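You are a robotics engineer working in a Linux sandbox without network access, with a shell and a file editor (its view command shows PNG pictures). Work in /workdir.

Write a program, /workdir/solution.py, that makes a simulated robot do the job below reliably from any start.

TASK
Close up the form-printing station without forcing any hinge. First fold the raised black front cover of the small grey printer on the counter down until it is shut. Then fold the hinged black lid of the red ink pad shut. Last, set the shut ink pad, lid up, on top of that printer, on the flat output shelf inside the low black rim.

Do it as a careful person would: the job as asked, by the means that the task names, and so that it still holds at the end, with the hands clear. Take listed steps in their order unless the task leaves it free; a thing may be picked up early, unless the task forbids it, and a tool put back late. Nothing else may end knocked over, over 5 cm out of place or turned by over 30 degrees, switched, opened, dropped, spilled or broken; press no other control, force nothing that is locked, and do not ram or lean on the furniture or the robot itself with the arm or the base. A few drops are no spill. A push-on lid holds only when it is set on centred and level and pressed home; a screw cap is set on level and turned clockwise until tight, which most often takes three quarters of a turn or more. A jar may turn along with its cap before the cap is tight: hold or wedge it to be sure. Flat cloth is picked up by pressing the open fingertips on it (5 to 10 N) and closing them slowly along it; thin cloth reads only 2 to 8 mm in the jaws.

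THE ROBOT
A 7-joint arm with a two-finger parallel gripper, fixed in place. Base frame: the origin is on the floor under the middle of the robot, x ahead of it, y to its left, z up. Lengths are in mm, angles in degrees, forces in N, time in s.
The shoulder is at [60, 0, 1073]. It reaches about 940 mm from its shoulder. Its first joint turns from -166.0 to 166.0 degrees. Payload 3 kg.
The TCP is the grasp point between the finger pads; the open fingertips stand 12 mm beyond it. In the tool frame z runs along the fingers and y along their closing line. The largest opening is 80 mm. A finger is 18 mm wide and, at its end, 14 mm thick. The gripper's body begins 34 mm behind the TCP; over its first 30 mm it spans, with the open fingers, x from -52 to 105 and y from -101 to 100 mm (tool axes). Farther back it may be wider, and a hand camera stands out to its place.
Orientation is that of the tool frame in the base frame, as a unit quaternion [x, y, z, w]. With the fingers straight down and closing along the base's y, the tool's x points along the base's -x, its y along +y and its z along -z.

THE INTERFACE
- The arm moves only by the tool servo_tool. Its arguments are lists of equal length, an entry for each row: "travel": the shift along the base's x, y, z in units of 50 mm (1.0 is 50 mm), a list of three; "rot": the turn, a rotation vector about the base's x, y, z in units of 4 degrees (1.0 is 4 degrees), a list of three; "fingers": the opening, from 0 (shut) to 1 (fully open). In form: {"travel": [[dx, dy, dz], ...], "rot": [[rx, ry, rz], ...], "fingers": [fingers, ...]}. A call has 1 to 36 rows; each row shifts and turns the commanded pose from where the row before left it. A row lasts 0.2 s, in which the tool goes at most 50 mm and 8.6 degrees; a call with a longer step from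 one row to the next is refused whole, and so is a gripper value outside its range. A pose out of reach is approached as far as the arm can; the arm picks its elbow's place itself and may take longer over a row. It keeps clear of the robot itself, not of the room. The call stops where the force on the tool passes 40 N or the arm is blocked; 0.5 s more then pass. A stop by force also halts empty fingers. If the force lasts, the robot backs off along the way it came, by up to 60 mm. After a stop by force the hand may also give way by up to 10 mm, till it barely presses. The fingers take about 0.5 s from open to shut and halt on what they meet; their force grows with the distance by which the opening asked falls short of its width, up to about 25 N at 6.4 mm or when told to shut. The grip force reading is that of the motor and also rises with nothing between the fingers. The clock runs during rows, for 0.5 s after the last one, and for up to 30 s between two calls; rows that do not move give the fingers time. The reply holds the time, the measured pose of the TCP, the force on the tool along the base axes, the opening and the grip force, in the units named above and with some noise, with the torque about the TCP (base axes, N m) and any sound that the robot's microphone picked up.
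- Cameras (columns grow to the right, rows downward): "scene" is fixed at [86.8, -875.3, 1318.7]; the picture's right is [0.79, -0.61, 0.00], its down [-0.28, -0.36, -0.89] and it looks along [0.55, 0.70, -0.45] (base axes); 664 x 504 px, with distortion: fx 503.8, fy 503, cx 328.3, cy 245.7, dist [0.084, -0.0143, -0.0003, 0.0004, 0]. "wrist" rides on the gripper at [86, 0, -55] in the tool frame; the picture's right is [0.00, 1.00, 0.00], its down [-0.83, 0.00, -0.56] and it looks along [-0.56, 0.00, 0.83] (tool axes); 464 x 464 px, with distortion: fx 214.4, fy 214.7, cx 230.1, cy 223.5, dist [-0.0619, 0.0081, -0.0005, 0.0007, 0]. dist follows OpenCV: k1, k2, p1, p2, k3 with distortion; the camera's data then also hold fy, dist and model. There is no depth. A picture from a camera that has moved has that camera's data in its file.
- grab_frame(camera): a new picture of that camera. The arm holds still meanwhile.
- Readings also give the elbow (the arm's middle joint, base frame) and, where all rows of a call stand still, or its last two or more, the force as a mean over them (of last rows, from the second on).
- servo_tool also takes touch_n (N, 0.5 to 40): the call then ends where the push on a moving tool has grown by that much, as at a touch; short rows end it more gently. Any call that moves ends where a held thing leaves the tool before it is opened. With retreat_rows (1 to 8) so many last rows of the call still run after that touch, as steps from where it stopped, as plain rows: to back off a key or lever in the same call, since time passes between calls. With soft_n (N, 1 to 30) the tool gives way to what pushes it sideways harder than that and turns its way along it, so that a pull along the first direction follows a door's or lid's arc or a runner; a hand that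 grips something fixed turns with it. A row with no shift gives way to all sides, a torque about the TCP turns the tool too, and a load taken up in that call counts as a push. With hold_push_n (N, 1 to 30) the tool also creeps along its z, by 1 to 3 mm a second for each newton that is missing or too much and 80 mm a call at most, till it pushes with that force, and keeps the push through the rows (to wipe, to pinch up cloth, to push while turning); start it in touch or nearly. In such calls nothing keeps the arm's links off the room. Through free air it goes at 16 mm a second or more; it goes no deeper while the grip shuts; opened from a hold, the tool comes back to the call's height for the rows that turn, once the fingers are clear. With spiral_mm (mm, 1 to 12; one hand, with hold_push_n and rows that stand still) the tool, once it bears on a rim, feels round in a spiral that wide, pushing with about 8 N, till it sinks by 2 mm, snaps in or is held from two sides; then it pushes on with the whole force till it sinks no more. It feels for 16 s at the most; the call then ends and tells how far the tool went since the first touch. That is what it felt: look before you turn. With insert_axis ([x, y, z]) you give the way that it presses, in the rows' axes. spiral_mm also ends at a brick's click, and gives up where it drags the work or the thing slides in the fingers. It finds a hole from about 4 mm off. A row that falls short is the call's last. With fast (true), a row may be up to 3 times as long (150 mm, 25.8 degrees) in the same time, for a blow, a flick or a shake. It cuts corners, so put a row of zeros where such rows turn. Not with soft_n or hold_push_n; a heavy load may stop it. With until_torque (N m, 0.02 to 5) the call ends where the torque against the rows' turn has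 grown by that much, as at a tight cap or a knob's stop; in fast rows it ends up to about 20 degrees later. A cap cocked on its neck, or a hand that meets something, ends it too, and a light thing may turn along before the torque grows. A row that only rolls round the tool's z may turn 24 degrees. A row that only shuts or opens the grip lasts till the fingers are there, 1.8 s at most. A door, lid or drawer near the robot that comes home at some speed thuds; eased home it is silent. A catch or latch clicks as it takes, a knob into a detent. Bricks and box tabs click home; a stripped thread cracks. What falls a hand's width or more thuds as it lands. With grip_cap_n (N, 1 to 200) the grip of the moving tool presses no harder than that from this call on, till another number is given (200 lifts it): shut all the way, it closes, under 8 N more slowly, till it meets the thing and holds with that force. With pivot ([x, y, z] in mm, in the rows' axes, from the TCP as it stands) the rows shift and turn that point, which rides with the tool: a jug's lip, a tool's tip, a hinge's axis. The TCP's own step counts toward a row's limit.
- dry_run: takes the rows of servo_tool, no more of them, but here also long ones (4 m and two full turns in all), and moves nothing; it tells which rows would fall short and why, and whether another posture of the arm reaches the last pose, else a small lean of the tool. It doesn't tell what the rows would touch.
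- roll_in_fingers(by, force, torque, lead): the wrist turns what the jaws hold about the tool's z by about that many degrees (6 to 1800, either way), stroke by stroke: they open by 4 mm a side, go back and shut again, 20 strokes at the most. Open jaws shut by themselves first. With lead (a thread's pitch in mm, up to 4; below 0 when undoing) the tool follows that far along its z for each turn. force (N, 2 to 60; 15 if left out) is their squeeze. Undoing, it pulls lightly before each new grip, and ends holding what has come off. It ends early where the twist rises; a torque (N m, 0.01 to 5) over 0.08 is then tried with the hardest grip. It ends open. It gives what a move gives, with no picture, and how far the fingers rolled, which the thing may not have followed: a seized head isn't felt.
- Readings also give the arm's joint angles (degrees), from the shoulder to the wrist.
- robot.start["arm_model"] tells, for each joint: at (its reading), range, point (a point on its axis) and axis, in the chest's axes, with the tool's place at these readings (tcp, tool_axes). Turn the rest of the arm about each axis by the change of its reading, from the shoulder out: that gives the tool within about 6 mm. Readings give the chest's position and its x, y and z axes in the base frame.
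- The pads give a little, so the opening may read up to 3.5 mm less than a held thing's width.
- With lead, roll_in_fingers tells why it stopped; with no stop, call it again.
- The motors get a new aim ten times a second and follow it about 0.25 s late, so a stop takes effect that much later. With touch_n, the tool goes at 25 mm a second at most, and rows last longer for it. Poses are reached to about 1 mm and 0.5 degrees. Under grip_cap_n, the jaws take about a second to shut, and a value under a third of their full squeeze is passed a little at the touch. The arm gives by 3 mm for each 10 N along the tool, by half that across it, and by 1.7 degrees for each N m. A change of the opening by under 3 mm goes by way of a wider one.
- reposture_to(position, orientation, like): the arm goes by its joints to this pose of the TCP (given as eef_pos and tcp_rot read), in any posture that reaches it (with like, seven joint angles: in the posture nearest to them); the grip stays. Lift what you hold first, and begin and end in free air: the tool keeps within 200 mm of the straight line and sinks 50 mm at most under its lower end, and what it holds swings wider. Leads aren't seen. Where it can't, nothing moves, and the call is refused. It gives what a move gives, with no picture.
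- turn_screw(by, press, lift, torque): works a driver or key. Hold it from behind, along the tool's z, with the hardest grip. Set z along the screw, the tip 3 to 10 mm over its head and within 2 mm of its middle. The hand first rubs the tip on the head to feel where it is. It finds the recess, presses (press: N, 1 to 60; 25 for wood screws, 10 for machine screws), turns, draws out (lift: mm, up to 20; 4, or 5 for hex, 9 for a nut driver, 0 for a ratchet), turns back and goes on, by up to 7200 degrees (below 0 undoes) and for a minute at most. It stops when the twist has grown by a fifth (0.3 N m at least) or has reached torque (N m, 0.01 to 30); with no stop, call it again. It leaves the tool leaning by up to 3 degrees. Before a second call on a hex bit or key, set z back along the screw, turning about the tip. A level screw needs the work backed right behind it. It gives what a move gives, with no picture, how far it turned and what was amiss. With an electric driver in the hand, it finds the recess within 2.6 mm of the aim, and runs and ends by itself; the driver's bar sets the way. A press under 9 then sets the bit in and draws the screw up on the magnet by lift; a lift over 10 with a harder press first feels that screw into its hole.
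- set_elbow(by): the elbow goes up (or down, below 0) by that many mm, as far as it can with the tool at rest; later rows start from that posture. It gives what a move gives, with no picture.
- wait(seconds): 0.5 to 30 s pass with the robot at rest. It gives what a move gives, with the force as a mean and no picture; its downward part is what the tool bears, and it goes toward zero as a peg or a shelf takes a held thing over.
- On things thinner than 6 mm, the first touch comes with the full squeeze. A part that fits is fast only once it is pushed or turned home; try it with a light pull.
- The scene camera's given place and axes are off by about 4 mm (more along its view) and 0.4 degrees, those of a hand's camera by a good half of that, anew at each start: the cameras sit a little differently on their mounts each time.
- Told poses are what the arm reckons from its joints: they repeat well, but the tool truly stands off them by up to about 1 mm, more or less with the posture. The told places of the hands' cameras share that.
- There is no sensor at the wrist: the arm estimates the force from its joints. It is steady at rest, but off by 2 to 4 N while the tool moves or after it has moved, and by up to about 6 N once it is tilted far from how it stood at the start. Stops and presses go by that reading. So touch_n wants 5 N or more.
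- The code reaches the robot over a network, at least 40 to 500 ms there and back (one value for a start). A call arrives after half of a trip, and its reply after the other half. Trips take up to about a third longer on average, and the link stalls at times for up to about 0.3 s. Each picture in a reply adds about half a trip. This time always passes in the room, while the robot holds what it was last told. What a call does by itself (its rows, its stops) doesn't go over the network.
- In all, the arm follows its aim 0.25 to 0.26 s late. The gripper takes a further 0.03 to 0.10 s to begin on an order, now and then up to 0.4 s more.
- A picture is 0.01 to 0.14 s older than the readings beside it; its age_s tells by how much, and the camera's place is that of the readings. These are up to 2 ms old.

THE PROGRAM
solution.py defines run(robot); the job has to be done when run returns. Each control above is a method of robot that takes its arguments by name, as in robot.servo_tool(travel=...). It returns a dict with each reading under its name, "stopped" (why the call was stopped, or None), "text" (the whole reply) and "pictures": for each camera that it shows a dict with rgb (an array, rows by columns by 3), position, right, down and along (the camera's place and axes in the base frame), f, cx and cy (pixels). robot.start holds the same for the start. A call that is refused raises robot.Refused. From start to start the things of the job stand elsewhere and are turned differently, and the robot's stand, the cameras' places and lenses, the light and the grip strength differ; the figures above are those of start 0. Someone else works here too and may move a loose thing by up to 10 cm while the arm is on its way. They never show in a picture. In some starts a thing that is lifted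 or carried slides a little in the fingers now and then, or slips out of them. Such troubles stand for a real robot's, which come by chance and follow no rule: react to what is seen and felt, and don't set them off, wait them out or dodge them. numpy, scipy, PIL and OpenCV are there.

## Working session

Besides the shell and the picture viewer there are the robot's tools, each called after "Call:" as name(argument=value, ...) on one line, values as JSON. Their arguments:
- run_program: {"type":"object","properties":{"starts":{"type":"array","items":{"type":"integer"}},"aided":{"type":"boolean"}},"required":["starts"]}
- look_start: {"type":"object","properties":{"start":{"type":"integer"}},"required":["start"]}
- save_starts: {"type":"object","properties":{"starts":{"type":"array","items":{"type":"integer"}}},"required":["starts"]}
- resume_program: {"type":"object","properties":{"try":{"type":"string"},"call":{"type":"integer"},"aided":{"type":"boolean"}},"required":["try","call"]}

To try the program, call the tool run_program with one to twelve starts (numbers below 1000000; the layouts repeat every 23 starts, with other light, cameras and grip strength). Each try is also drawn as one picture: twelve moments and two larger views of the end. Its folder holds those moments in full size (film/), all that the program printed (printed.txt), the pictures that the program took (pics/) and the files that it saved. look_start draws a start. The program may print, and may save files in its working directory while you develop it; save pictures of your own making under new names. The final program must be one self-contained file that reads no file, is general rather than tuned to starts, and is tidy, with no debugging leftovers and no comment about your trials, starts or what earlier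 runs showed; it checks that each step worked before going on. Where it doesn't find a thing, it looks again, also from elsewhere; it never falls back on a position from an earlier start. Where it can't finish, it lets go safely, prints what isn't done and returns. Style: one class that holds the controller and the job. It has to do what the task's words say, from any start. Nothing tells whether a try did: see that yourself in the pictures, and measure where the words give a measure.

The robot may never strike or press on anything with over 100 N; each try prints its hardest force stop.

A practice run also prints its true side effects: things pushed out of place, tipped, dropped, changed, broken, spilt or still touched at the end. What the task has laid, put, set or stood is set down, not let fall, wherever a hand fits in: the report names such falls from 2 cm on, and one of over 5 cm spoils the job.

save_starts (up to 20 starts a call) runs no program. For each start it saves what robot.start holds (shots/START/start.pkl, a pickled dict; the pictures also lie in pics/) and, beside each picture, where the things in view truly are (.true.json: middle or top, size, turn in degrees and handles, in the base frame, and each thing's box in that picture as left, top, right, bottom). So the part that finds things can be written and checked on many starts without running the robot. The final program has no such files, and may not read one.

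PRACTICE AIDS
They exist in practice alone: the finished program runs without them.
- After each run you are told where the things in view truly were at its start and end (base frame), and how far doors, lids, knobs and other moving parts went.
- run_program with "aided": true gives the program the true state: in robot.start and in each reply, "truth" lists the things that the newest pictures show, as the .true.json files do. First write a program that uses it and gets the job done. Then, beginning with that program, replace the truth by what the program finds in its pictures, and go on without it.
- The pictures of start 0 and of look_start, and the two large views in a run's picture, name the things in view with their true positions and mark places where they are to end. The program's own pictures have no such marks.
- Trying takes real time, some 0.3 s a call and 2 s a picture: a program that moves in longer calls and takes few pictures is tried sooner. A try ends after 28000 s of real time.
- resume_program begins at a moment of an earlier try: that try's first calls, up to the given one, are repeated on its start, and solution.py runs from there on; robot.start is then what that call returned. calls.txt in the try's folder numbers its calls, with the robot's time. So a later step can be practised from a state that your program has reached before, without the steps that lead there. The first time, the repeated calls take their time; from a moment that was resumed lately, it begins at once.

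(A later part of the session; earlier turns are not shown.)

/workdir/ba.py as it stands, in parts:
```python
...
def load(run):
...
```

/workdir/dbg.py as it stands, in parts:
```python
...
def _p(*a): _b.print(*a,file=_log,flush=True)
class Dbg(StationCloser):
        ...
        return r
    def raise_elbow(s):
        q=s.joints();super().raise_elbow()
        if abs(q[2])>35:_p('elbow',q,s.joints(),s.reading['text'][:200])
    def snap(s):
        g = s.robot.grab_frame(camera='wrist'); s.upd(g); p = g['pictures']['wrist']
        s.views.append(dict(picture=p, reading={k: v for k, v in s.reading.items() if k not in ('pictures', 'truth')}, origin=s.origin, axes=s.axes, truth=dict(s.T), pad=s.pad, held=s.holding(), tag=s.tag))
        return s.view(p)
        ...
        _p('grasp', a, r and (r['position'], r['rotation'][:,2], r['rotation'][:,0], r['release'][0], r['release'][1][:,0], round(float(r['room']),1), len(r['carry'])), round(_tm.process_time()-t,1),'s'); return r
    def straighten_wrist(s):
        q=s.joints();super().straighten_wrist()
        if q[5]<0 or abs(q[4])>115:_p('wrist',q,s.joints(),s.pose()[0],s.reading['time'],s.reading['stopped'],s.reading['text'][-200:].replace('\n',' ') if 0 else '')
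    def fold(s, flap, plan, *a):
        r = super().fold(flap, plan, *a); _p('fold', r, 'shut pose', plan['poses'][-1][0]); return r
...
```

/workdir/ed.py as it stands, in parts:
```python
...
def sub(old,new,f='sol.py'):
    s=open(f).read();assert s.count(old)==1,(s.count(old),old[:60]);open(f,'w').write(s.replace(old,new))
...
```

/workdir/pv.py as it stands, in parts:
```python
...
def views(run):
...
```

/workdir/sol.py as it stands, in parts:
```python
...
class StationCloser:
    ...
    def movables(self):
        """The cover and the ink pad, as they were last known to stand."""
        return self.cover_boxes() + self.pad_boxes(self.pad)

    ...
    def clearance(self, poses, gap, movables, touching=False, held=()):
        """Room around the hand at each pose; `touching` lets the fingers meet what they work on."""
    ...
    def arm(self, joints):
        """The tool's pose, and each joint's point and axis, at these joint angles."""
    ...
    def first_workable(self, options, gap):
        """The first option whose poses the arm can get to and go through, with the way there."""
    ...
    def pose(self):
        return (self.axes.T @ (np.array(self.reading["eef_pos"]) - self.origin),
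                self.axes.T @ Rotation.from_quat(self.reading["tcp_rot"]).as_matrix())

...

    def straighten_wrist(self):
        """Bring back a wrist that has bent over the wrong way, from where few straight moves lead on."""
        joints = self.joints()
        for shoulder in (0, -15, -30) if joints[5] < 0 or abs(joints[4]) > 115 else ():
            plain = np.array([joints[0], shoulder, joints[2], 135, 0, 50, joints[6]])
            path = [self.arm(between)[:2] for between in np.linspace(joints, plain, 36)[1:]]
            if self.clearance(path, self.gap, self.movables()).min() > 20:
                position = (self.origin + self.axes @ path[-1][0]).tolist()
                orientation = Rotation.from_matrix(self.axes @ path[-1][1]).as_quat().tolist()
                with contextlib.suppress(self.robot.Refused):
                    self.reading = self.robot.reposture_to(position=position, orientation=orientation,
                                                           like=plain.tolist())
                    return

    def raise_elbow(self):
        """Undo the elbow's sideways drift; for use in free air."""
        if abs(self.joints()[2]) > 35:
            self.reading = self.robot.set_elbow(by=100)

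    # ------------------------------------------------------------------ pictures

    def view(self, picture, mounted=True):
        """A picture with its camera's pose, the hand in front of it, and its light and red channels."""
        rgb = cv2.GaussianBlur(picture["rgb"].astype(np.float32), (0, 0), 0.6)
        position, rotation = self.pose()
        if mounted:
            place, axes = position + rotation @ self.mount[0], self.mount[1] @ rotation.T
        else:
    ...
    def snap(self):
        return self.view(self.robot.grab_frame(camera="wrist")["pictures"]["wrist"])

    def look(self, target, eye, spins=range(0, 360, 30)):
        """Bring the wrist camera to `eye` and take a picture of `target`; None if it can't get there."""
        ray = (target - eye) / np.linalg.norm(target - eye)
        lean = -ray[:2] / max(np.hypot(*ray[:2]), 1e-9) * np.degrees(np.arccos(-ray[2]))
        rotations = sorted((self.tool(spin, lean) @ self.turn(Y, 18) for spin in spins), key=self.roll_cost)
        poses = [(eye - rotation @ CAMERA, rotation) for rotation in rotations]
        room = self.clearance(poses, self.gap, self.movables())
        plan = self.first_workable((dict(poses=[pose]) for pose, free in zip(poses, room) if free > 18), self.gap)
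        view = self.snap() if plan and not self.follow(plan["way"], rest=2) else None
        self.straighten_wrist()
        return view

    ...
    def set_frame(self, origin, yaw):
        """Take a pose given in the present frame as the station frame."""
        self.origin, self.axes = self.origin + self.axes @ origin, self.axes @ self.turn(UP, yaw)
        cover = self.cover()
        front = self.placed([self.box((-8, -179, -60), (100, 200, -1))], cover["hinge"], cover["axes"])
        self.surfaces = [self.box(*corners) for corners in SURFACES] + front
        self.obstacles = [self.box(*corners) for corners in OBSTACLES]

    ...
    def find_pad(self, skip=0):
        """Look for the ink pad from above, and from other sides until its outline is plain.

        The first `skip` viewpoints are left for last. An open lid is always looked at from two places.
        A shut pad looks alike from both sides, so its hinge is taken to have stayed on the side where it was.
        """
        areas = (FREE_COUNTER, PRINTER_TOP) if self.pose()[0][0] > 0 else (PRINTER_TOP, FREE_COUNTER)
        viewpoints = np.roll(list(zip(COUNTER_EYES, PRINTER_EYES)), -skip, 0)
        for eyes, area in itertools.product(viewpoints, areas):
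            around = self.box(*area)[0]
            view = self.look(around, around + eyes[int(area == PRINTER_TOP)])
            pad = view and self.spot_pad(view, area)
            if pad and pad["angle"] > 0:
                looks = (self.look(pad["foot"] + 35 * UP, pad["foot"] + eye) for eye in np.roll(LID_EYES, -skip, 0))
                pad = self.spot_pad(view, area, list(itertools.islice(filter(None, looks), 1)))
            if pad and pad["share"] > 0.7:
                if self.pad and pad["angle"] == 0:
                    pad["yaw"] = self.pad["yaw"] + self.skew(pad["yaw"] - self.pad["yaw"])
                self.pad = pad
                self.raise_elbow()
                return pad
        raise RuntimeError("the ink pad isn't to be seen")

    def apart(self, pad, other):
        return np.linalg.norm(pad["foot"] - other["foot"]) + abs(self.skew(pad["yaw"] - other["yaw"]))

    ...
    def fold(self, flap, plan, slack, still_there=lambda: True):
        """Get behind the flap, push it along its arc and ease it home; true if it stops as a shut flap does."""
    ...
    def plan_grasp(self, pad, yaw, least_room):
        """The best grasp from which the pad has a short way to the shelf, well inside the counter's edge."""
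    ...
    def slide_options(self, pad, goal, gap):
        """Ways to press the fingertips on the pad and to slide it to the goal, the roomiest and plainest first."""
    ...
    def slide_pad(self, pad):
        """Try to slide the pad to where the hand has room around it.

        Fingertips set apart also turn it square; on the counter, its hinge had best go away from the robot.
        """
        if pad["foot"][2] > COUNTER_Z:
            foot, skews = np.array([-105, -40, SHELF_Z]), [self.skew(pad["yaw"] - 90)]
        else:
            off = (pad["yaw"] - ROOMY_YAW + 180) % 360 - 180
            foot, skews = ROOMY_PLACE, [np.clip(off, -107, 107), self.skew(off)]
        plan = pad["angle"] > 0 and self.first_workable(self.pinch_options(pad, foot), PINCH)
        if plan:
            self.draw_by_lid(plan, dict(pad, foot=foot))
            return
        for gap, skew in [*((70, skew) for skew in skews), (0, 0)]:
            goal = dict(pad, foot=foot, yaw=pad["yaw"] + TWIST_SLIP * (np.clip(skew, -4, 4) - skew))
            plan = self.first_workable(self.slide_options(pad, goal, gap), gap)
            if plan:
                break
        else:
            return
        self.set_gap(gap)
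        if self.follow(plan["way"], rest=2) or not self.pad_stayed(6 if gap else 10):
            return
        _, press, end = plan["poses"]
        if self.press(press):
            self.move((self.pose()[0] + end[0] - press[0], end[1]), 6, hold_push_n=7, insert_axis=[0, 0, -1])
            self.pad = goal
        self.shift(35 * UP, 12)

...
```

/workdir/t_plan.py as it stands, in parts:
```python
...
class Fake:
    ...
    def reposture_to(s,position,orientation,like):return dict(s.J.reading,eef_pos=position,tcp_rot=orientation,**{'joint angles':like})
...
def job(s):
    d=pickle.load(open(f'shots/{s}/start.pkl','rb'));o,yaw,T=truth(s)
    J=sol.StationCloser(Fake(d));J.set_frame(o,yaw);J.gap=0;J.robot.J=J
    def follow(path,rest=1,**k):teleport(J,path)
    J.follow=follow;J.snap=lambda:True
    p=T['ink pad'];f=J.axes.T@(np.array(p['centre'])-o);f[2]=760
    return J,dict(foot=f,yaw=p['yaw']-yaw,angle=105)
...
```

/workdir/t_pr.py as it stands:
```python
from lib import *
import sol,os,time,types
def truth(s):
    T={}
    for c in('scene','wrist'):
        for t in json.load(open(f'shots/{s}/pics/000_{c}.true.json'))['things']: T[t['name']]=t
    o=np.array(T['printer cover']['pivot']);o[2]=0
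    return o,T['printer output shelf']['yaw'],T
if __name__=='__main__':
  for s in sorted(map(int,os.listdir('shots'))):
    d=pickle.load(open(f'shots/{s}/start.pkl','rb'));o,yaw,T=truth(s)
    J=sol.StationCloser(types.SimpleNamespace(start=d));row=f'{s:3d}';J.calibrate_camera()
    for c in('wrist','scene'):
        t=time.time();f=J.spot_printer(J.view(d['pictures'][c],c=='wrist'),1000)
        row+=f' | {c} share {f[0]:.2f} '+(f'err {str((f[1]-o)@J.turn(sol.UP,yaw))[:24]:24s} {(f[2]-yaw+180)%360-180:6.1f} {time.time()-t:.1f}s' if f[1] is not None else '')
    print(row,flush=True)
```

View /workdir/m423.png

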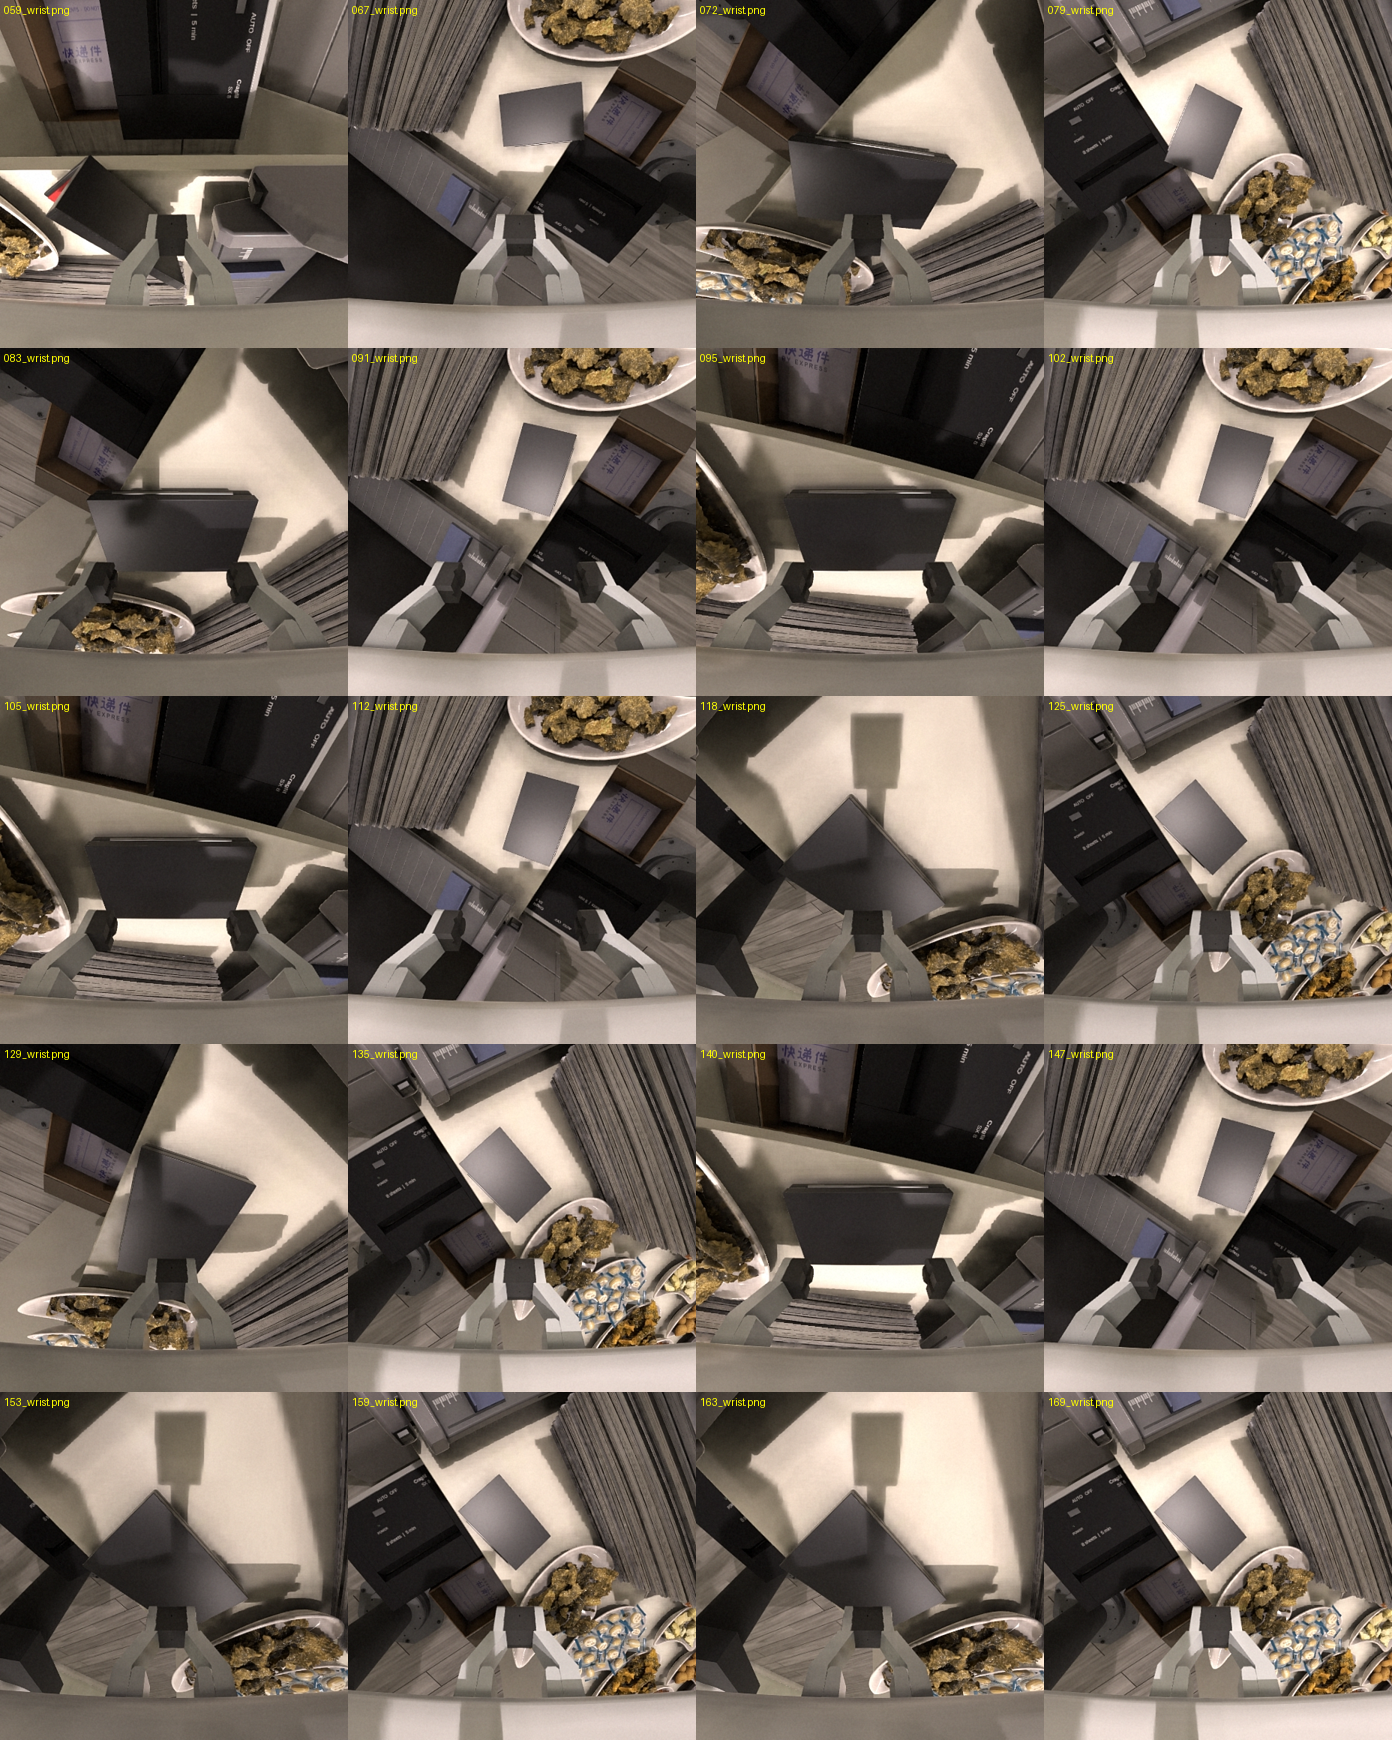

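```bash
cd /workdir && cat > solution.py <<'E'
import pickle
def run(robot):
    s=robot.start
    print({k:v for k,v in s.items() if k in('eef_pos','tcp_rot','joint angles','time','finger_gap')}, list(s))
    pickle.dump(s,open('start.pkl','wb'))
E
cat mc3.py; ls hook*.py; cat hook7.py
```

```text
from t_plan import *
seed=int(sys.argv[1]);N=int(sys.argv[2]);near=len(sys.argv)>3
def moved(J,pad,rng):
    while True:
        a=rng.uniform(0,6.283);d=rng.uniform(30,100)
        p=dict(pad,foot=pad['foot']+[d*np.cos(a),d*np.sin(a),0],yaw=pad['yaw']+rng.uniform(-15,15))
        P=J.skin(J.pad_boxes(p),10);P=P[P[:,2]>761]
        if J.distance(P,J.obstacles).min()>3 and p['foot'][1]>-145 and (not near or P[:,0].min()<121):return p
        if near and rng.random()<1e-3:return None
def prep(s):
    J,pad=job(s)
    J.look(np.array([-20,-70,931]),np.array([-20,-200,1180.]),[-90])
    J.cover_angle=100;a=np.linspace(108,0,13);P=J.first_workable(J.fold_options(J.cover(),a,np.linspace(68,58,13),[(-110,0)],[J.box(*sol.PAD_ROOM)]),0)
    teleport(J,P['way']+J.chain(P['poses']+[J.backed(P['poses'][-1],45)],20));J.cover_angle=0
    J.look(C,C+[0,-65,240])
    J.pad_stayed=lambda t:J.pad;mv=J.shift;J.shift=lambda o,st,**k:(mv(o,st),k.get('touch_n'))[1]
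    J.reading=dict(J.reading,finger_gap=8)
    return J,pad
def slide(J):
    y0=J.pad['yaw'];p=J.pad;t=time.time();J.slide_pad(J.pad)
    if J.pad is p:return 'NOSLIDE '
    J.pad['yaw']=y0+(J.pad['yaw']-y0)/1.3;return f"slid{J.gap}({time.time()-t:.0f}s) "
if __name__=='__main__':
  for i in range(seed,seed+N):
    rng=np.random.default_rng(i);s=i%23;J,pad=job(s)
    shut=len(sys.argv)>4
    if shut:pad['angle']=0
    pad=moved(J,pad,rng)
    if not pad:continue
    J=prep(s)[0];J.pad=pad
    out=f"{i} s{s} {'shut' if shut else 'open'} {pad['foot'][:2].round()} {(pad['yaw']+180)%360-180:.0f} "
    if not shut:
        for k in range(2):
            J.gap=0
            any(J.look(J.pad['foot']+35*UP,J.pad['foot']+e) for e in sol.LID_EYES);t=time.time()
            P=J.first_workable(J.lid_options(J.pad),0);out+=f"lid {P and round(P['room'])} ({time.time()-t:.0f}s) "
            if P:break
            out+=slide(J)
            if 'NOSL' in out:break
    else:
        for k in range(4):
            J.look(C,C+[0,-65,240]);g=J.plan_grasp(J.pad,90,8-2*k)
            if g:break
            out+=slide(J)
            if 'NOSL' in out:break
        out+=f"grasp {g and round(g['room'])}"
    print(out,flush=True)
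hook.py
hook2.py
hook3.py
hook4.py
hook5.py
hook6.py
hook7.py
# test hook: the first grip holds only the lid
_tk=Dbg.take
def _take(s,grasp):
    s.n=getattr(s,'n',0)+1
    if s.n==1:grasp=dict(grasp,position=grasp['position']+7.5*UP)
    return _tk(s,grasp)
Dbg.take=_take
_fo=Dbg.follow
def _follow(s,path,rest=1,**k):
    if len(path)>30 and s.holding() and s.gap==0 and not k:
        for part in np.array_split(np.arange(len(path)),len(path)//5):
            r=_fo(s,[path[i] for i in part],rest=0)
            if r:return r
        return _fo(s,path[-1:],rest=rest)
    return _fo(s,path,rest,**k)
Dbg.follow=_follow
```

Call:
resume_program(try="043_start423", call=107)

```text
start 423: the program ran to its end; ended at 282 s after 0 calls; force stops 0; side effects: none; picture: runs/044_start423/film.png
truly, at the start (base frame, mm): printer cover middle [340.0, 722.0, 937.0], turned to 80.0 degrees (shut 0.0, open 135.0); ink pad lid middle [341.0, 550.0, 802.0], turned to 105.1 degrees (shut 0.0, open 178.0); ink pad middle [390.0, 533.0, 766.0], turned 71.0 degrees; printer output shelf top [205.0, 856.0, 931.0], turned -45.0 degrees; copy key middle [-290.0, 728.0, 986.0], slid to -0.0 (shut 0.0, open 2.0)
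truly, at the end (base frame, mm): printer cover middle [320.0, 743.0, 871.0], turned to -0.0 degrees (shut 0.0, open 135.0); ink pad lid middle [383.0, 517.0, 774.0], turned to -0.0 degrees (shut 0.0, open 178.0); ink pad middle [383.0, 517.0, 766.0], turned 147.0 degrees; fish skin crisp middle [456.0, 428.0, 798.0], turned -108.0 degrees; fish skin crisp middle [467.0, 461.0, 797.0], turned -110.0 degrees; fish skin crisp middle [468.0, 441.0, 790.0], turned -117.0 degrees; fish skin crisp middle [489.0, 440.0, 802.0], turned -127.0 degrees; fish skin crisp middle [450.0, 406.0, 781.0], turned -96.0 degrees; fish skin crisp middle [473.0, 416.0, 789.0], turned -127.0 degrees; fish skin crisp middle [469.0, 386.0, 793.0], turned -153.0 degrees; fish skin crisp middle [490.0, 414.0, 797.0], turned -103.0 degrees; fish skin crisp middle [490.0, 468.0, 792.0], turned -104.0 degrees; fish skin crisp middle [491.0, 431.0, 790.0], turned -119.0 degrees; fish skin crisp middle [507.0, 421.0, 803.0], turned -108.0 degrees; fish skin crisp middle [484.0, 469.0, 779.0], turned -134.0 degrees; fish skin crisp middle [481.0, 436.0, 774.0], turned -121.0 degrees
truly, parts that move: printer cover turns from 0 (shut) to 135 (open) degrees: 80 at the start, -0 to 80 on the way, -0 at the end; ink pad lid turns from 0 (shut) to 178 (open) degrees: 105.1 at the start, -0 to 106.1 on the way, -0 at the end; copy key slides from 0 (shut) to 2 (open) mm: -0 at the start, -0 to -0 on the way, -0 at the end; paper guide slides from 0 (shut) to 34 (open) mm: 0 at the start, 0 to 0 on the way, 0 at the end; printer power switch turns from -12 (shut) to 12 (open) degrees: -12 at the start, -12 to -12 on the way, -12 at the end; print key slides from 0 (shut) to 2 (open) mm: -0 at the start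, -0 to -0 on the way, -0 at the end
{'time': 282.4, 'eef_pos': [382.5, 448.6, 915.9], 'tcp_rot': [0.575, 0.78, 0.223, -0.104], 'finger_gap': 0.0, 'joint angles': [-80.1, -14.4, 138.0, 135.5, 73.3, 18.6, 66.0]} ['stopped', 'text', 'time', 'eef_pos', 'tcp_rot', 'contact_force', 'moment', 'finger_gap', 'finger_force', 'joint angles', 'elbow', 'out of reach, approached as far as the arm can', 'chest position', 'chest axes', 'pictures', 'arm_model']
```

Call:
save_starts(starts=[423])

```text
shots/423: start.pkl, pics/000_scene.true.json, pics/000_wrist.true.json
```

```bash
cd /workdir && cp sol.py solution.py; export OMP_NUM_THREADS=1 OPENBLAS_NUM_THREADS=1; cat t_plan.py; cat > t60.py <<'E'
from t_plan import *
J,pad=job(9)
print(J.origin,J.axes)
import pickle
d=pickle.load(open('shots/423/start.pkl','rb'))
print(d['arm_model']['range'], d['chest position'])
r=pickle.load(open('runs/044_start423/start.pkl','rb'))
print(r['text'])
E
python3 t60.py; grep -h "^elbow\|^wrist" runs/0{39,40,41,42}*/log.txt | cut -c1-130 | head -80
```

```text
from lib import *
import sol,types,time,sys
from t_pr import truth
from sol import UP,Y
from scipy.spatial.transform import Rotation as Ro
class Fake:
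    Refused=KeyError
    def __init__(s,d):s.start=d
    def reposture_to(s,position,orientation,like):return dict(s.J.reading,eef_pos=position,tcp_rot=orientation,**{'joint angles':like})
def teleport(J,path):
    q=J.rehearse(J.joints(),path,False)
    while q is None: path=path[:-1];print('(short)',end='');q=J.rehearse(J.joints(),path,False)
    p,R=path[-1];J.reading=dict(J.reading,eef_pos=J.origin+J.axes@p,tcp_rot=Ro.from_matrix(J.axes@R).as_quat());J.reading['joint angles']=q
def job(s):
    d=pickle.load(open(f'shots/{s}/start.pkl','rb'));o,yaw,T=truth(s)
    J=sol.StationCloser(Fake(d));J.set_frame(o,yaw);J.gap=0;J.robot.J=J
    def follow(path,rest=1,**k):teleport(J,path)
    J.follow=follow;J.snap=lambda:True
    p=T['ink pad'];f=J.axes.T@(np.array(p['centre'])-o);f[2]=760
    return J,dict(foot=f,yaw=p['yaw']-yaw,angle=105)
np.set_printoptions(legacy='1.25')
C=np.mean(sol.FREE_COUNTER,0)
def lidplan(J,pad):
    a=np.linspace(pad['angle'],0,13);return J.first_workable(J.fold_options(J.lid(pad),a,np.interp(a,[0,35,75],[46,48,62]),[(0,0),(-30,4),(30,4)],[J.flap_box(J.cover(),0)]),0)
def grasping(J):
    G=J.grips();out='';t=time.time()
    for k in range(4):
        J.look(C,C+[0,-65,240]) or print('NOLOOK');g=J.plan_grasp(G,J.pad,8-2*k)
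        if g:break
        J.slide_pad(J.pad);out+=f"slid{J.gap} "
    out+=f"grasp {g and round(g['room'])}"
    if g:
        c=np.array([p for p,R in g['carry']]);R=g['release'][1]
        out+=f" rel y{g['release'][0][1]:.0f} cam{R[1,0]:.1f} tilt{R[1,2]:.2f} lowy {c[c[:,2]<830,1].min():.0f} highy {c[c[:,2]>830,1].min():.0f} maxz {c[:,2].max():.0f} n {len(c)} t{time.time()-t:.1f}"
    return out
if __name__=='__main__':
  for s in map(int,sys.argv[1:]):
    J,pad=job(s);t=time.time()
    print(s,pad['foot'][:2],round((pad['yaw']+180)%360-180),J.look(np.array([-20,-70,931]),np.array([-20,-200,1180.]),[-90]),end=' ')
    J.cover_angle=100;a=np.linspace(108,0,13);P=J.first_workable(J.fold_options(J.cover(),a,np.linspace(68,58,13),[(-110,0)],[J.box(*sol.PAD_ROOM)]),0)
    print('cov',round(P['room']),P['how'][1],P['how'][2].round().tolist(),P['how'][3].round().tolist(),end=' ');teleport(J,P['way']+J.chain(P['poses']+[J.backed(P['poses'][-1],45)],20));J.cover_angle=0
    J.look(C,C+[0,-65,240]);J.pad=pad;t=time.time()
    P=lidplan(J,pad)
    print('lid',P and (round(P['room']),P['how'][:2],P['how'][2].round().tolist(),P['how'][3].round().tolist(),P['how'][4]),end=' ')
    if P:teleport(J,P['way']+J.chain(P['poses']+[J.backed(P['poses'][-1],45)],20))
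    pad['angle']=0;J.pad_stayed=lambda t:True;mv=J.shift;J.shift=lambda o,st,**k:(mv(o,st),k.get('touch_n'))[1]
    print(grasping(J),flush=True)
[301. 760.   0.] [[ 0.7  0.7  0. ]
 [-0.7  0.7  0. ]
 [ 0.   0.   1. ]]
[[-164.0, 164.0], [-99.0, 99.0], [-164.0, 164.0], [6.0, 174.0], [-164.0, 164.0], [-33.0, 179.0], [-209.0, 119.0]] [-0.1, -0.0, 1073.0]
time: 282.4
eef_pos: [382.5, 448.6, 915.9]
tcp_rot: [0.575, 0.78, 0.223, -0.104]
contact_force: [1.1, 1.7, -1.3]
moment: [-0.24, 0.15, 0.05]
finger_gap: 0.0
finger_force: 21.1
joint angles: [-80.1, -14.4, 138.0, 135.5, 73.3, 18.6, 66.0]
elbow: [91.0, 145.1, 1364.1]
out of reach, approached as far as the arm can: row 1
chest position: [-0.1, -0.0, 1073.0]
chest axes: [[1.0, 0.0, 0.0], [0.0, 1.0, 0.0], [0.0, 0.0, 1.0]]
elbow [ -29.    75.1   74.8  143.  -155.9   42.5 -172.8] [ -22.5   56.2   73.2  140.8 -159.3   35.2 -151.7] time: 318.4
elbow [  -1.9   35.    69.7  139.5 -132.1   46.2 -121.7] [  49.    14.2   19.1  135.2 -132.9   27.1 -100. ] time: 362.5
wrist [  43.3   23.7   -0.2  111.6 -140.8  -26.1  -96.9] [ 57.6   0.  -14.3 135.1  -0.5  49.8 -96.3]
elbow [ -27.7   74.3   67.8  128.3 -136.1   12.4 -184.4] [ -19.2   59.7   65.2  122.6 -162.6    3.6 -143.7] time: 588.1
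elbow [ 72.4  70.5 -58.4 152.5  35.8 -17.4 -64. ] [  56.5   57.2  -43.3  143.6   71.5  -31.4 -106.5] time: 62.2
elbow [  49.4   43.2  -67.7  127.3   30.2   25.1 -107.1] [ 20.4  20.8 -41.7 127.7 -27.9  24.4 -66.3] time: 96.6
elbow [108.2  54.7 -65.2 160.6  21.5 -22.7 -40.4] [ 93.2  41.6 -47.1 154.6  56.1 -32.  -78.1] time: 56.1
elbow [  95.5   38.   -70.7  136.2   29.7   19.3 -112. ] [ 74.9  18.4 -56.  136.4 -27.1  18.7 -70.9] time: 91.8
wrist [ 27.9   9.8 -19.2 143.2 156.4  31.3 -61.4] [ 27.1  -0.1 -18.4 135.2   0.1  49.7 -61.5] [ 302.4 -265.9  961.9] 40.2 None 
wrist [  35.4   12.   -16.9  136.7 -140.8   21.1   44.7] [ 31.4   0.  -12.9 135.   -0.3  49.9  45.1] [ 222.7 -285.6  961.5] 50.9 N
wrist [ -1.7  10.   13.5 133.6 149.5  11.4 -84.6] [  2.8   0.1   9.  134.9   0.   50.1 -84.8] [ 277.1 -270.7  961.7] 62.9 None 
wrist [ 20.5  14.9  12.7 145.8 144.6  46.7 -42. ] [ 27.2   0.1   6.1 134.9  -0.1  50.2 -41.8] [ 313.4 -286.2  962. ] 42.7 None 
wrist [ 53.2  11.4  -7.4 143.    2.2  -7.8  54.5] [ 51.9   0.   -6.  135.1  -0.1  49.9  54.7] [ 208.3 -276.3  961.6] 49.7 None 
wrist [ 38.7  10.4   2.6 135.2 117.1  20.4 -62.9] [ 39.5   0.    1.8 135.1   0.1  49.9 -63. ] [ 246.1 -277.2  961.7] 65.0 None 
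wrist [ 50.5  12.1 -13.2 150.9 148.9  50.9 -38.9] [ 50.9   0.  -13.6 134.9  -0.1  50.1 -38.8] [ 332.  -228.3  962. ] 38.5 None 
wrist [  1.7  10.7  42.5 137.1 126.8  14.5 -74.9] [ 23.4  -0.1  20.8 135.1  -0.2  49.7 -74.8] [ 274.2 -224.1  961.9] 58.4 None 
wrist [  73.4   16.2  -63.4  152.7    9.6   -7.9 -144.3] [  72.9   -0.1  -63.   135.1    0.1   49.7 -144.6] [ 141.7 -214.8  961.7]
wrist [  60.2   10.5  -38.7  156.1 -136.4   48.5   44.8] [ 53.1  -0.1 -31.6 135.1   0.   49.9  44.6] [  48.1 -241.2  962. ] 63.8 N
wrist [112.2  72.9 -62.3 156.9  15.5 -25.3 -47.7] [107.9  -0.2 -58.  135.   -0.3  50.  -47.4] [-143.8 -378.2  962.1] 102.0 None 
elbow [107.9  -0.2 -58.  135.   -0.3  50.  -47.4] [107.9  -0.1 -58.  135.   -0.2  50.  -47.4] time: 108.2
elbow [ 94.1  39.  -78.7 141.8  48.5  17.1 -18.4] [ 68.5   7.8 -64.4 142.  -47.1  16.6  51.6] time: 147.4
wrist [  63.1   20.1   19.9  139.6 -115.5   59.5   26.6] [ 56.4  -0.1  26.6 135.1   0.3  49.9  26.2] [  71.1 -326.2  962.1] 59.6 N
wrist [119.6  21.  -42.1 124.5 136.6  -3.4 -72.2] [118.    0.2 -40.5 134.8   0.1  50.3 -72.4] [ 108.9 -299.1  962. ] 99.5 None 
elbow [122.5  25.2 -36.9 127.8 -81.3  36.6  37.1] [114.3  23.3 -28.2 127.6 -84.1  40.   37.8] time: 126.6
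wrist [  90.    15.1  -12.7  139.4 -140.9   35.1   26. ] [ 82.4  -0.1  -5.1 135.1  -0.2  49.8  26. ] [ 109.8 -298.7  962.1] 190.5 
wrist [  -5.3   11.5   63.7  147.2 -145.6   28.7  -98.2] [ -9.6   0.   68.  134.9   0.   50.1 -98.1] [ 255.8 -236.7  962.2] 254.5 
elbow [ -9.6   0.   68.  134.9   0.   50.1 -98.1] [ -9.6   0.   68.  134.9  -0.1  50.1 -98.1] time: 260.3
elbow [  -4.6   20.4   50.7  136.7  -92.6    4.7 -124.7] [  36.6   13.4    7.9  136.8  -85.5   -7.5 -124.9] time: 341.8
wrist [  1.   72.6 -61.1 136.7  19.3 -24.3 -61.9] [ -0.9   0.  -59.2 134.9   0.1  50.  -61.9] [  74.8 -381.1  962.5] 61.8 None 
elbow [ -0.9   0.  -59.2 134.9   0.1  50.  -61.9] [ -0.9   0.  -59.2 134.9   0.1  50.1 -62. ] time: 68.5
wrist [ 10.3  76.  -60.6 129.1  39.5 -10.6 -75.3] [  9.1  -0.1 -59.3 135.   -0.3  50.  -75.1] [   7.7 -428.7  962.2] 103.5 None 
elbow [  9.1  -0.1 -59.3 135.   -0.3  50.  -75.1] [  9.1  -0.1 -59.3 135.   -0.2  50.1 -75.2] time: 110.0
elbow [ -4.7  61.9 -71.6 114.   39.4  33.1 -22.5] [-19.7  38.2 -54.8 116.1 -10.4  26.7  10.4] time: 149.6
wrist [-114.2   22.7   24.9  131.5  -26.    -3.1 -188.3] [-111.5   -0.1   22.2  135.1    0.2   49.9 -188.5] [ 309.3 -317.3  962.2]
wrist [  86.    26.5  -52.8  142.5 -117.2   36.5   42.7] [ 78.3  -0.1 -45.  135.1  -0.5  49.8  43.1] [  61.4 -337.4  961.9] 54.4 N
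elbow [ 78.3  -0.1 -45.  135.1  -0.5  49.8  43.1] [ 78.3  -0.1 -45.  135.1  -0.5  49.8  43.1] time: 59.8
wrist [ 67.7  13.  -50.7 137.4 146.1  16.7 -68.5] [ 64.4   0.1 -47.4 134.9   0.   50.1 -68.6] [ 183.9 -279.3  961.8] 94.4 None 
elbow [ 64.4   0.1 -47.4 134.9   0.   50.1 -68.6] [ 64.4   0.1 -47.4 134.9   0.   50.1 -68.6] time: 100.2
elbow [ 96.6  57.4 -70.  126.8  15.6  23.9 -25.2] [ 76.7  31.7 -52.5 124.5 -42.9  30.8  15.2] time: 137.4
elbow [ 63.8  20.7 -51.8 137.5 -33.3   2.7 -97.8] [ 54.6  18.  -44.  135.5 -48.1   5.3 -86.4] time: 173.3
wrist [106.   60.3 -76.8 142.1 -36.8  -7.1  10. ] [101.   -0.5 -71.7 135.2  -0.7  49.8  10.5] [ 140.8 -321.8  961.8] 51.4 None 
elbow [101.   -0.5 -71.7 135.2  -0.7  49.8  10.5] [101.   -0.3 -71.7 135.2  -0.6  49.8  10.4] time: 57.4
elbow [ 64.   25.7 -42.6 122.9 -20.1  24.2 -73.8] [ 56.8  23.4 -35.4 122.4 -27.6  25.6 -68.6] time: 86.2
wrist [  15.7   13.5   14.6  149.1 -124.1   55.9   32.5] [ 11.1   0.   19.3 134.9  -0.2  50.1  32.7] [  80.5 -273.4  961.9] 57.1 N
elbow [-35.1   9.6  43.7 142.6  50.3   7.4  75.7] [-35.1   9.6  43.7 142.6  50.3   7.4  75.7] time: 90.0
wrist [ 99.3  47.3 -85.6 161.6 -27.2 -25.6   7.6] [ 95.3  -0.2 -81.5 135.   -0.5  50.    8.1] [ 111.6 -221.5  962.3] 48.4 None 
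elbow [ 95.3  -0.2 -81.5 135.   -0.5  50.    8.1] [ 95.3  -0.1 -81.5 135.   -0.5  50.    8.1] time: 54.2
elbow [  81.3   23.   -69.8  144.    -1.2    8.7 -100.2] [ 68.7  14.9 -61.8 142.1 -33.6  11.6 -76. ] time: 85.2
elbow [ 61.   24.5 -39.5  89.4  10.9  59.1  21.6] [ 52.1  22.1 -28.2  89.5   4.8  58.7  25.1] time: 133.2
```

```bash
cd /workdir && export OMP_NUM_THREADS=1 OPENBLAS_NUM_THREADS=1; cat ed.py; python3 - <<'E'
s=open('sol.py').read()
a=s.index('    def straighten_wrist(self):'); b=s.index('    # ------------------------------------------------------------------ pictures')
new='''    def straighten_arm(self):
        """Undo a wrist that has bent over or an elbow that has drifted aside: few straight moves lead on from there."""
        joints = self.joints()
        if joints[5] > 0 and abs(joints[4]) < 115 and abs(joints[2]) < 40:
            return
        points = self.arm(joints)[2]
        x, y, _ = self.axes @ (points[4] - points[0])
        for shoulder in (0, -15, -30):
            plain = np.array([np.degrees(np.arctan2(y, x)), shoulder, 0, 135, 0, 50, joints[6]])
            path = [self.arm(between)[:2] for between in np.linspace(joints, plain, 36)[1:]]
            if self.clearance(path, self.gap, self.movables()).min() > 20:
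                position = (self.origin + self.axes @ path[-1][0]).tolist()
                orientation = Rotation.from_matrix(self.axes @ path[-1][1]).as_quat().tolist()
                with contextlib.suppress(self.robot.Refused):
                    self.reading = self.robot.reposture_to(position=position, orientation=orientation,
                                                           like=plain.tolist())
                    return

'''
s=s[:a]+new+s[b:]
s=s.replace("self.straighten_wrist()","self.straighten_arm()").replace("                self.raise_elbow()\n","")
open('sol.py','w').write(s)
d=open('dbg.py').read()
a=d.index("    def raise_elbow(s):");b=d.index("    def snap(s):")
d=d[:a]+d[b:]
a=d.index("    def straighten_wrist(s):");b=d.index("    def fold(s, flap")
d=d[:a]+'''    def straighten_arm(s):
        q=s.joints();t=s.reading['time'];super().straighten_arm()
        if q[5]<0 or abs(q[4])>115 or abs(q[2])>40:_p('wrist',q,s.joints(),s.pose()[0],t,s.reading['time'],s.reading['stopped'])
'''+d[b:]
open('dbg.py','w').write(d)
E
grep -n "raise_elbow\|straighten" sol.py dbg.py
cat > t61.py <<'E'
from t_plan import *
import glob,os,collections
cnt=collections.Counter()
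for f in sorted(glob.glob('runs/0[2-4]*/views.pkl')):
    run=os.path.dirname(f)
    if not os.path.exists(run+'/start.pkl'):continue
    try:d=pickle.load(open(run+'/start.pkl','rb'));V=pickle.load(open(f,'rb'))
    except Exception as e:continue
    for k,v in enumerate(V):
        if v['tag']=='stay' or k==0 or v['held'] or not v['origin'].any():continue
        J=sol.StationCloser(Fake(d));J.robot.J=J;J.reading=v['reading'];J.set_frame(v['origin'],np.degrees(np.arctan2(v['axes'][1,0],v['axes'][0,0])))
        J.cover_angle=0;J.pad=v['pad'];J.gap=0 if v['reading']['finger_gap']<30 else 80
        if J.pose()[0][2]<850 and J.pose()[0][1]>-150: continue
        q=J.joints()
        if q[5]>0 and abs(q[4])<115 and abs(q[2])<40:cnt['fine']+=1;continue
        J.straighten_arm();q2=J.joints()
        r='none' if (q==q2).all() else q2[1];cnt[r]+=1
        if r!=0:print(run,k,q,J.pose()[0],r)
print(cnt)
E
python3 t61.py | tail -40
```

```text
import re,sys
def sub(old,new,f='sol.py'):
    s=open(f).read();assert s.count(old)==1,(s.count(old),old[:60]);open(f,'w').write(s.replace(old,new))
def method(name,new,f='sol.py'):
    s=open(f).read();m=re.search(r'^    def %s\(.*?(?=^    def |^    @|^    # ---|^\ndef |\Z)'%name,s,re.S|re.M);assert m,name
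    open(f,'w').write(s[:m.start()]+(new.strip('\n')+'\n\n' if new.strip() else '')+s[m.end():])
sol.py:339:    def straighten_arm(self):
sol.py:385:        self.straighten_arm()
dbg.py:48:    def straighten_arm(s):
dbg.py:49:        q=s.joints();t=s.reading['time'];super().straighten_arm()
runs/021_start44 19 [-79.5  56.4  66.3 133.7 -31.2   9.6  85. ] [ 333.  -163.1  886. ] none
runs/021_start44 21 [-60.   26.7  66.8 112.7 -11.8  49.5  68.1] [ 346.7 -246.2 1090.5] -15.0
runs/039_start19 22 [-26.2  39.9  84.8 118.8 -32.8  51.7  86.4] [ 278.9 -123.  1023.6] none
runs/039_start19 25 [ -17.1   67.5   86.4  124.3  -89.    68.4 -177.9] [ 302.8 -215.6 1090.6] -15.0
runs/039_start19 26 [ -29.    75.1   74.8  143.  -155.9   42.5 -172.8] [ 199.1 -198.6  884.6] none
runs/039_start19 29 [  43.3   23.7   -0.2  111.6 -140.8  -26.1  -96.9] [ 383.4 -211.4 1090.6] -15.0
runs/039_start19 44 [ -13.2   49.5   76.9  124.1  -76.9   51.8 -179.6] [ 300.7 -215.9 1090.6] -15.0
runs/039_start19 45 [ -27.7   74.3   67.8  128.3 -136.1   12.4 -184.4] [ 236.1 -163.4  879. ] none
runs/039_start6 5 [  95.5   38.   -70.7  136.2   29.7   19.3 -112. ] [  87.8 -258.  1090.5] -15.0
runs/041_start13 5 [112.2  72.9 -62.3 156.9  15.5 -25.3 -47.7] [  59.5 -240.3  858.8] none
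runs/041_start21 7 [ 84.2  49.2 -64.4 116.1  14.5  34.4 -34.4] [  80.  -311.3 1090.5] -15.0
runs/041_start21 8 [ 96.6  57.4 -70.  126.8  15.6  23.9 -25.2] [  64.3 -346.1 1217.8] -30.0
Counter({'fine': 176, 0.0: 135, -15.0: 6, 'none': 5, -30.0: 1})
```

```bash
cd /workdir && export OMP_NUM_THREADS=1 OPENBLAS_NUM_THREADS=1; cat >> t61.py <<'E'
E
python3 - <<'E'
s=open('t61.py').read()
s=s.replace("        if r!=0:print(run,k,q,J.pose()[0],r)","""        if r=='none':
            print(run,k,q,J.pose()[0],r)
            P=J.arm(q)[2];x,y,_=J.axes@(P[4]-P[0])
            for sh,el in ((0,135),(-15,135),(-30,135),(0,110),(-20,110)):
                plain=np.array([np.degrees(np.arctan2(y,x)),sh,0,el,0,50,q[6]]);path=[J.arm(b)[:2] for b in np.linspace(q,plain,12)]
                print('  ',sh,el,J.clearance(path,J.gap,J.movables()).round())""")
open('t62.py','w').write(s)
E
python3 t62.py | tail -40
```

```text
runs/021_start44 19 [-79.5  56.4  66.3 133.7 -31.2   9.6  85. ] [ 333.  -163.1  886. ] none
   0 135 [ 53.  19.  -0.  -5.  -6.  -6.   5.  27.  54.  83. 118. 154.]
   -15 135 [ 53.  16.   1.  -4.  -0.  18.  48.  83. 124. 146. 160. 190.]
   -30 135 [ 53.  17.   4.  11.  26.  56. 100. 129. 142. 183. 244. 310.]
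   0 110 [ 53.  15.  -3. -11.  -4.  16.  51.  64.  66.  84. 133. 175.]
   -20 110 [ 53.  21.  10.  18.  46.  62.  63.  88. 153. 211. 289. 372.]
runs/039_start19 22 [-26.2  39.9  84.8 118.8 -32.8  51.7  86.4] [ 278.9 -123.  1023.6] none
   0 135 [ 41.  16.  21.  30.  37.  48.  60.  65.  77.  85.  94. 107.]
   -15 135 [ 41.  15.  21.  28.  35.  45.  56.  67.  77.  92. 116. 145.]
   -30 135 [ 41.  15.  20.  27.  34.  46.  58.  81. 122. 171. 227. 267.]
   0 110 [ 41.   6.  -2.  -6.  -4.  -6.  -2.  -6.  28.  67.  88. 126.]
   -20 110 [ 41.  12.  -4.  -5.   9.  21.  64.  98. 146. 209. 275. 340.]
runs/039_start19 26 [ -29.    75.1   74.8  143.  -155.9   42.5 -172.8] [ 199.1 -198.6  884.6] none
   0 135 [ 96.  67.  71.  37.  11.  -7. -20.  -2.   4.  46.  89.  98.]
   -15 135 [ 96.  67.  64.  41.  -7.  -8.  12.  27.  71. 102. 106. 152.]
   -30 135 [ 96.  66.  54.  29.   4.   7.  29.  80. 104. 121. 195. 270.]
   0 110 [ 96.  56.  36.  11. -17. -20. -18.   7.  20.  -4.  74. 128.]
   -20 110 [ 96.  56.  28.   8. -16. -18.  44.  26.  42. 125. 227. 343.]
runs/039_start19 45 [ -27.7   74.3   67.8  128.3 -136.1   12.4 -184.4] [ 236.1 -163.4  879. ] none
   0 135 [ 61.  47.  14.  -5. -23. -23. -23.  -8.  10.  51.  92. 112.]
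   -15 135 [ 61.  44.  16.   0. -17. -14.  -9.  31.  86.  89. 105. 153.]
   -30 135 [ 61.  42.  13.   2. -21.  -3.  48.  78.  77. 127. 208. 271.]
   0 110 [ 61.  35.   2. -14. -26. -24.  -5.   2.  -7.  14.  78. 130.]
   -20 110 [ 61.  31.   3. -11. -15.  30.   5.   0.  87. 154. 246. 345.]
runs/041_start13 5 [112.2  72.9 -62.3 156.9  15.5 -25.3 -47.7] [  59.5 -240.3  858.8] none
   0 135 [42. 30. 32. 40. 49. 56. 53. 40. 23.  7.  0. 57.]
   -15 135 [ 42.  31.  33.  40.  45.  46.  38.  23.   9.  50. 103. 164.]
   -30 135 [ 42.  33.  35.  40.  42.  38.  26.  13.  79. 131. 208. 291.]
   0 110 [ 42.  25.  18.  14.   7.  -7. -27. -49.  -3.  40. 124. 216.]
   -20 110 [ 42.  26.  20.  14.   2. -17. -11.  15. 105. 192. 290. 388.]
Counter({'fine': 176, 0.0: 135, -15.0: 6, 'none': 5, -30.0: 1})
```

```bash
cd /workdir && export OMP_NUM_THREADS=1 OPENBLAS_NUM_THREADS=1; python3 - <<'E'
from ed import *
sub("for shoulder in (0, -15, -30):","for shoulder in (-8, -20, -35):")
sub("""                                                           like=plain.tolist())
                    return
""","""                                                           like=plain.tolist())
                    return
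        if abs(joints[2]) > 40:
            self.reading = self.robot.set_elbow(by=100)
""")
sub('''"""Undo a wrist that has bent over or an elbow that has drifted aside: few straight moves lead on from there."""''',
    '''"""Undo a bent-over wrist or an elbow that has drifted aside, from where few straight moves lead on."""''')
s=open('t_plan.py').read()
if 'set_elbow' not in s:
    s=s.replace("    def reposture_to(","    def set_elbow(s,by):return s.J.reading\n    def reposture_to(");open('t_plan.py','w').write(s)
s=open('t61.py').read().replace("if r!=0:","if r!=-8:");open('t61.py','w').write(s)
E
python3 t61.py | tail -12
cat > t63.py <<'E'
from t_plan import *
from mc3 import slide
r=pickle.load(open('runs/044_start423/start.pkl','rb'))
for fix in (0,1):
    J,pad=job(423);J.reading=r;J.cover_angle=0
    f=J.axes.T@(np.array([383,517,760.])-J.origin);J.pad=dict(foot=f,yaw=147+45,angle=0)
    if fix:J.straighten_arm()
    print(fix,J.joints(),f)
    for yaw in (90,-90):
        t=time.time();g=J.plan_grasp(J.pad,yaw,1);print(yaw,g and (round(g['room']),len(g['carry'])),round(time.time()-t,1))
    off=(J.pad['yaw']-8+180)%360-180
    for skew in (np.clip(off,-107,107),J.skew(off)):
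        goal=dict(J.pad,foot=sol.ROOMY_PLACE,yaw=J.pad['yaw']+1.3*(np.clip(skew,-4,4)-skew))
        print('twist',skew,len(list(J.slide_options(J.pad,goal,70))),bool(J.first_workable(J.slide_options(J.pad,goal,70),70)))
E
python3 t63.py
```

```text
runs/021_start44 19 [-79.5  56.4  66.3 133.7 -31.2   9.6  85. ] [ 333.  -163.1  886. ] none
runs/039_start19 22 [-26.2  39.9  84.8 118.8 -32.8  51.7  86.4] [ 278.9 -123.  1023.6] none
runs/039_start19 26 [ -29.    75.1   74.8  143.  -155.9   42.5 -172.8] [ 199.1 -198.6  884.6] none
runs/039_start19 45 [ -27.7   74.3   67.8  128.3 -136.1   12.4 -184.4] [ 236.1 -163.4  879. ] none
runs/039_start6 5 [  95.5   38.   -70.7  136.2   29.7   19.3 -112. ] [  89.5 -261.  1133.5] -20.0
runs/041_start13 5 [112.2  72.9 -62.3 156.9  15.5 -25.3 -47.7] [  59.5 -240.3  858.8] none
runs/041_start21 8 [ 96.6  57.4 -70.  126.8  15.6  23.9 -25.2] [  72.3 -358.1 1258.5] -35.0
Counter({'fine': 176, -8.0: 140, 'none': 5, -20.0: 1, -35.0: 1})Traceback (most recent call last):
  File "/workdir/t63.py", line 2, in <module>
    from mc3 import slide
  File "/workdir/mc3.py", line 2, in <module>
    seed=int(sys.argv[1]);N=int(sys.argv[2]);near=len(sys.argv)>3
             ~~~~~~~~^^^
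IndexError: list index out of range
```

```bash
cd /workdir && export OMP_NUM_THREADS=1 OPENBLAS_NUM_THREADS=1; sed -i '/from mc3/d' t63.py; python3 t63.py
```

```text
0 [-80.1 -14.4 138.  135.5  73.3  18.6  66. ] [ 229.8 -113.8  760. ]
90 None 0.9
-90 None 2.2
twist -107 2 False
twist 4 2 True
1 [ 59.3  -8.    0.  135.    0.   50.   66. ] [ 229.8 -113.8  760. ]
90 (6, 66) 1.5
-90 (12, 45) 0.3
twist -107 2 True
twist 4 2 True
```

```bash
cd /workdir && python3 - <<'E'
from ed import *
sub("""            plan = self.first_workable(self.slide_options(pad, goal, gap), gap)
            if plan:""","""            plan = self.apart(pad, goal) > 6 and self.first_workable(self.slide_options(pad, goal, gap), gap)
            if plan:""")
E
cat sol.py dbg.py > solution.py; cat lg.sh
```

```text
#!/bin/bash
# compact log
sed -e 's/ q \[[^]]*\]//' -e 's/TRUE pad/P/' -e 's/stopped in row/row/' -e 's/the force on the tool changed by as much.*/touch/' -e "s/array//g" -e 's/\([0-9]\.[0-9][0-9]\)[0-9]*/\1/g' -e 's/  */ /g' -e 's/\[ /[/g' -e "s/'//g" -e 's/ err \[[^]]*\]//' runs/$1/log.txt | cut -c1-${2:-200}
```

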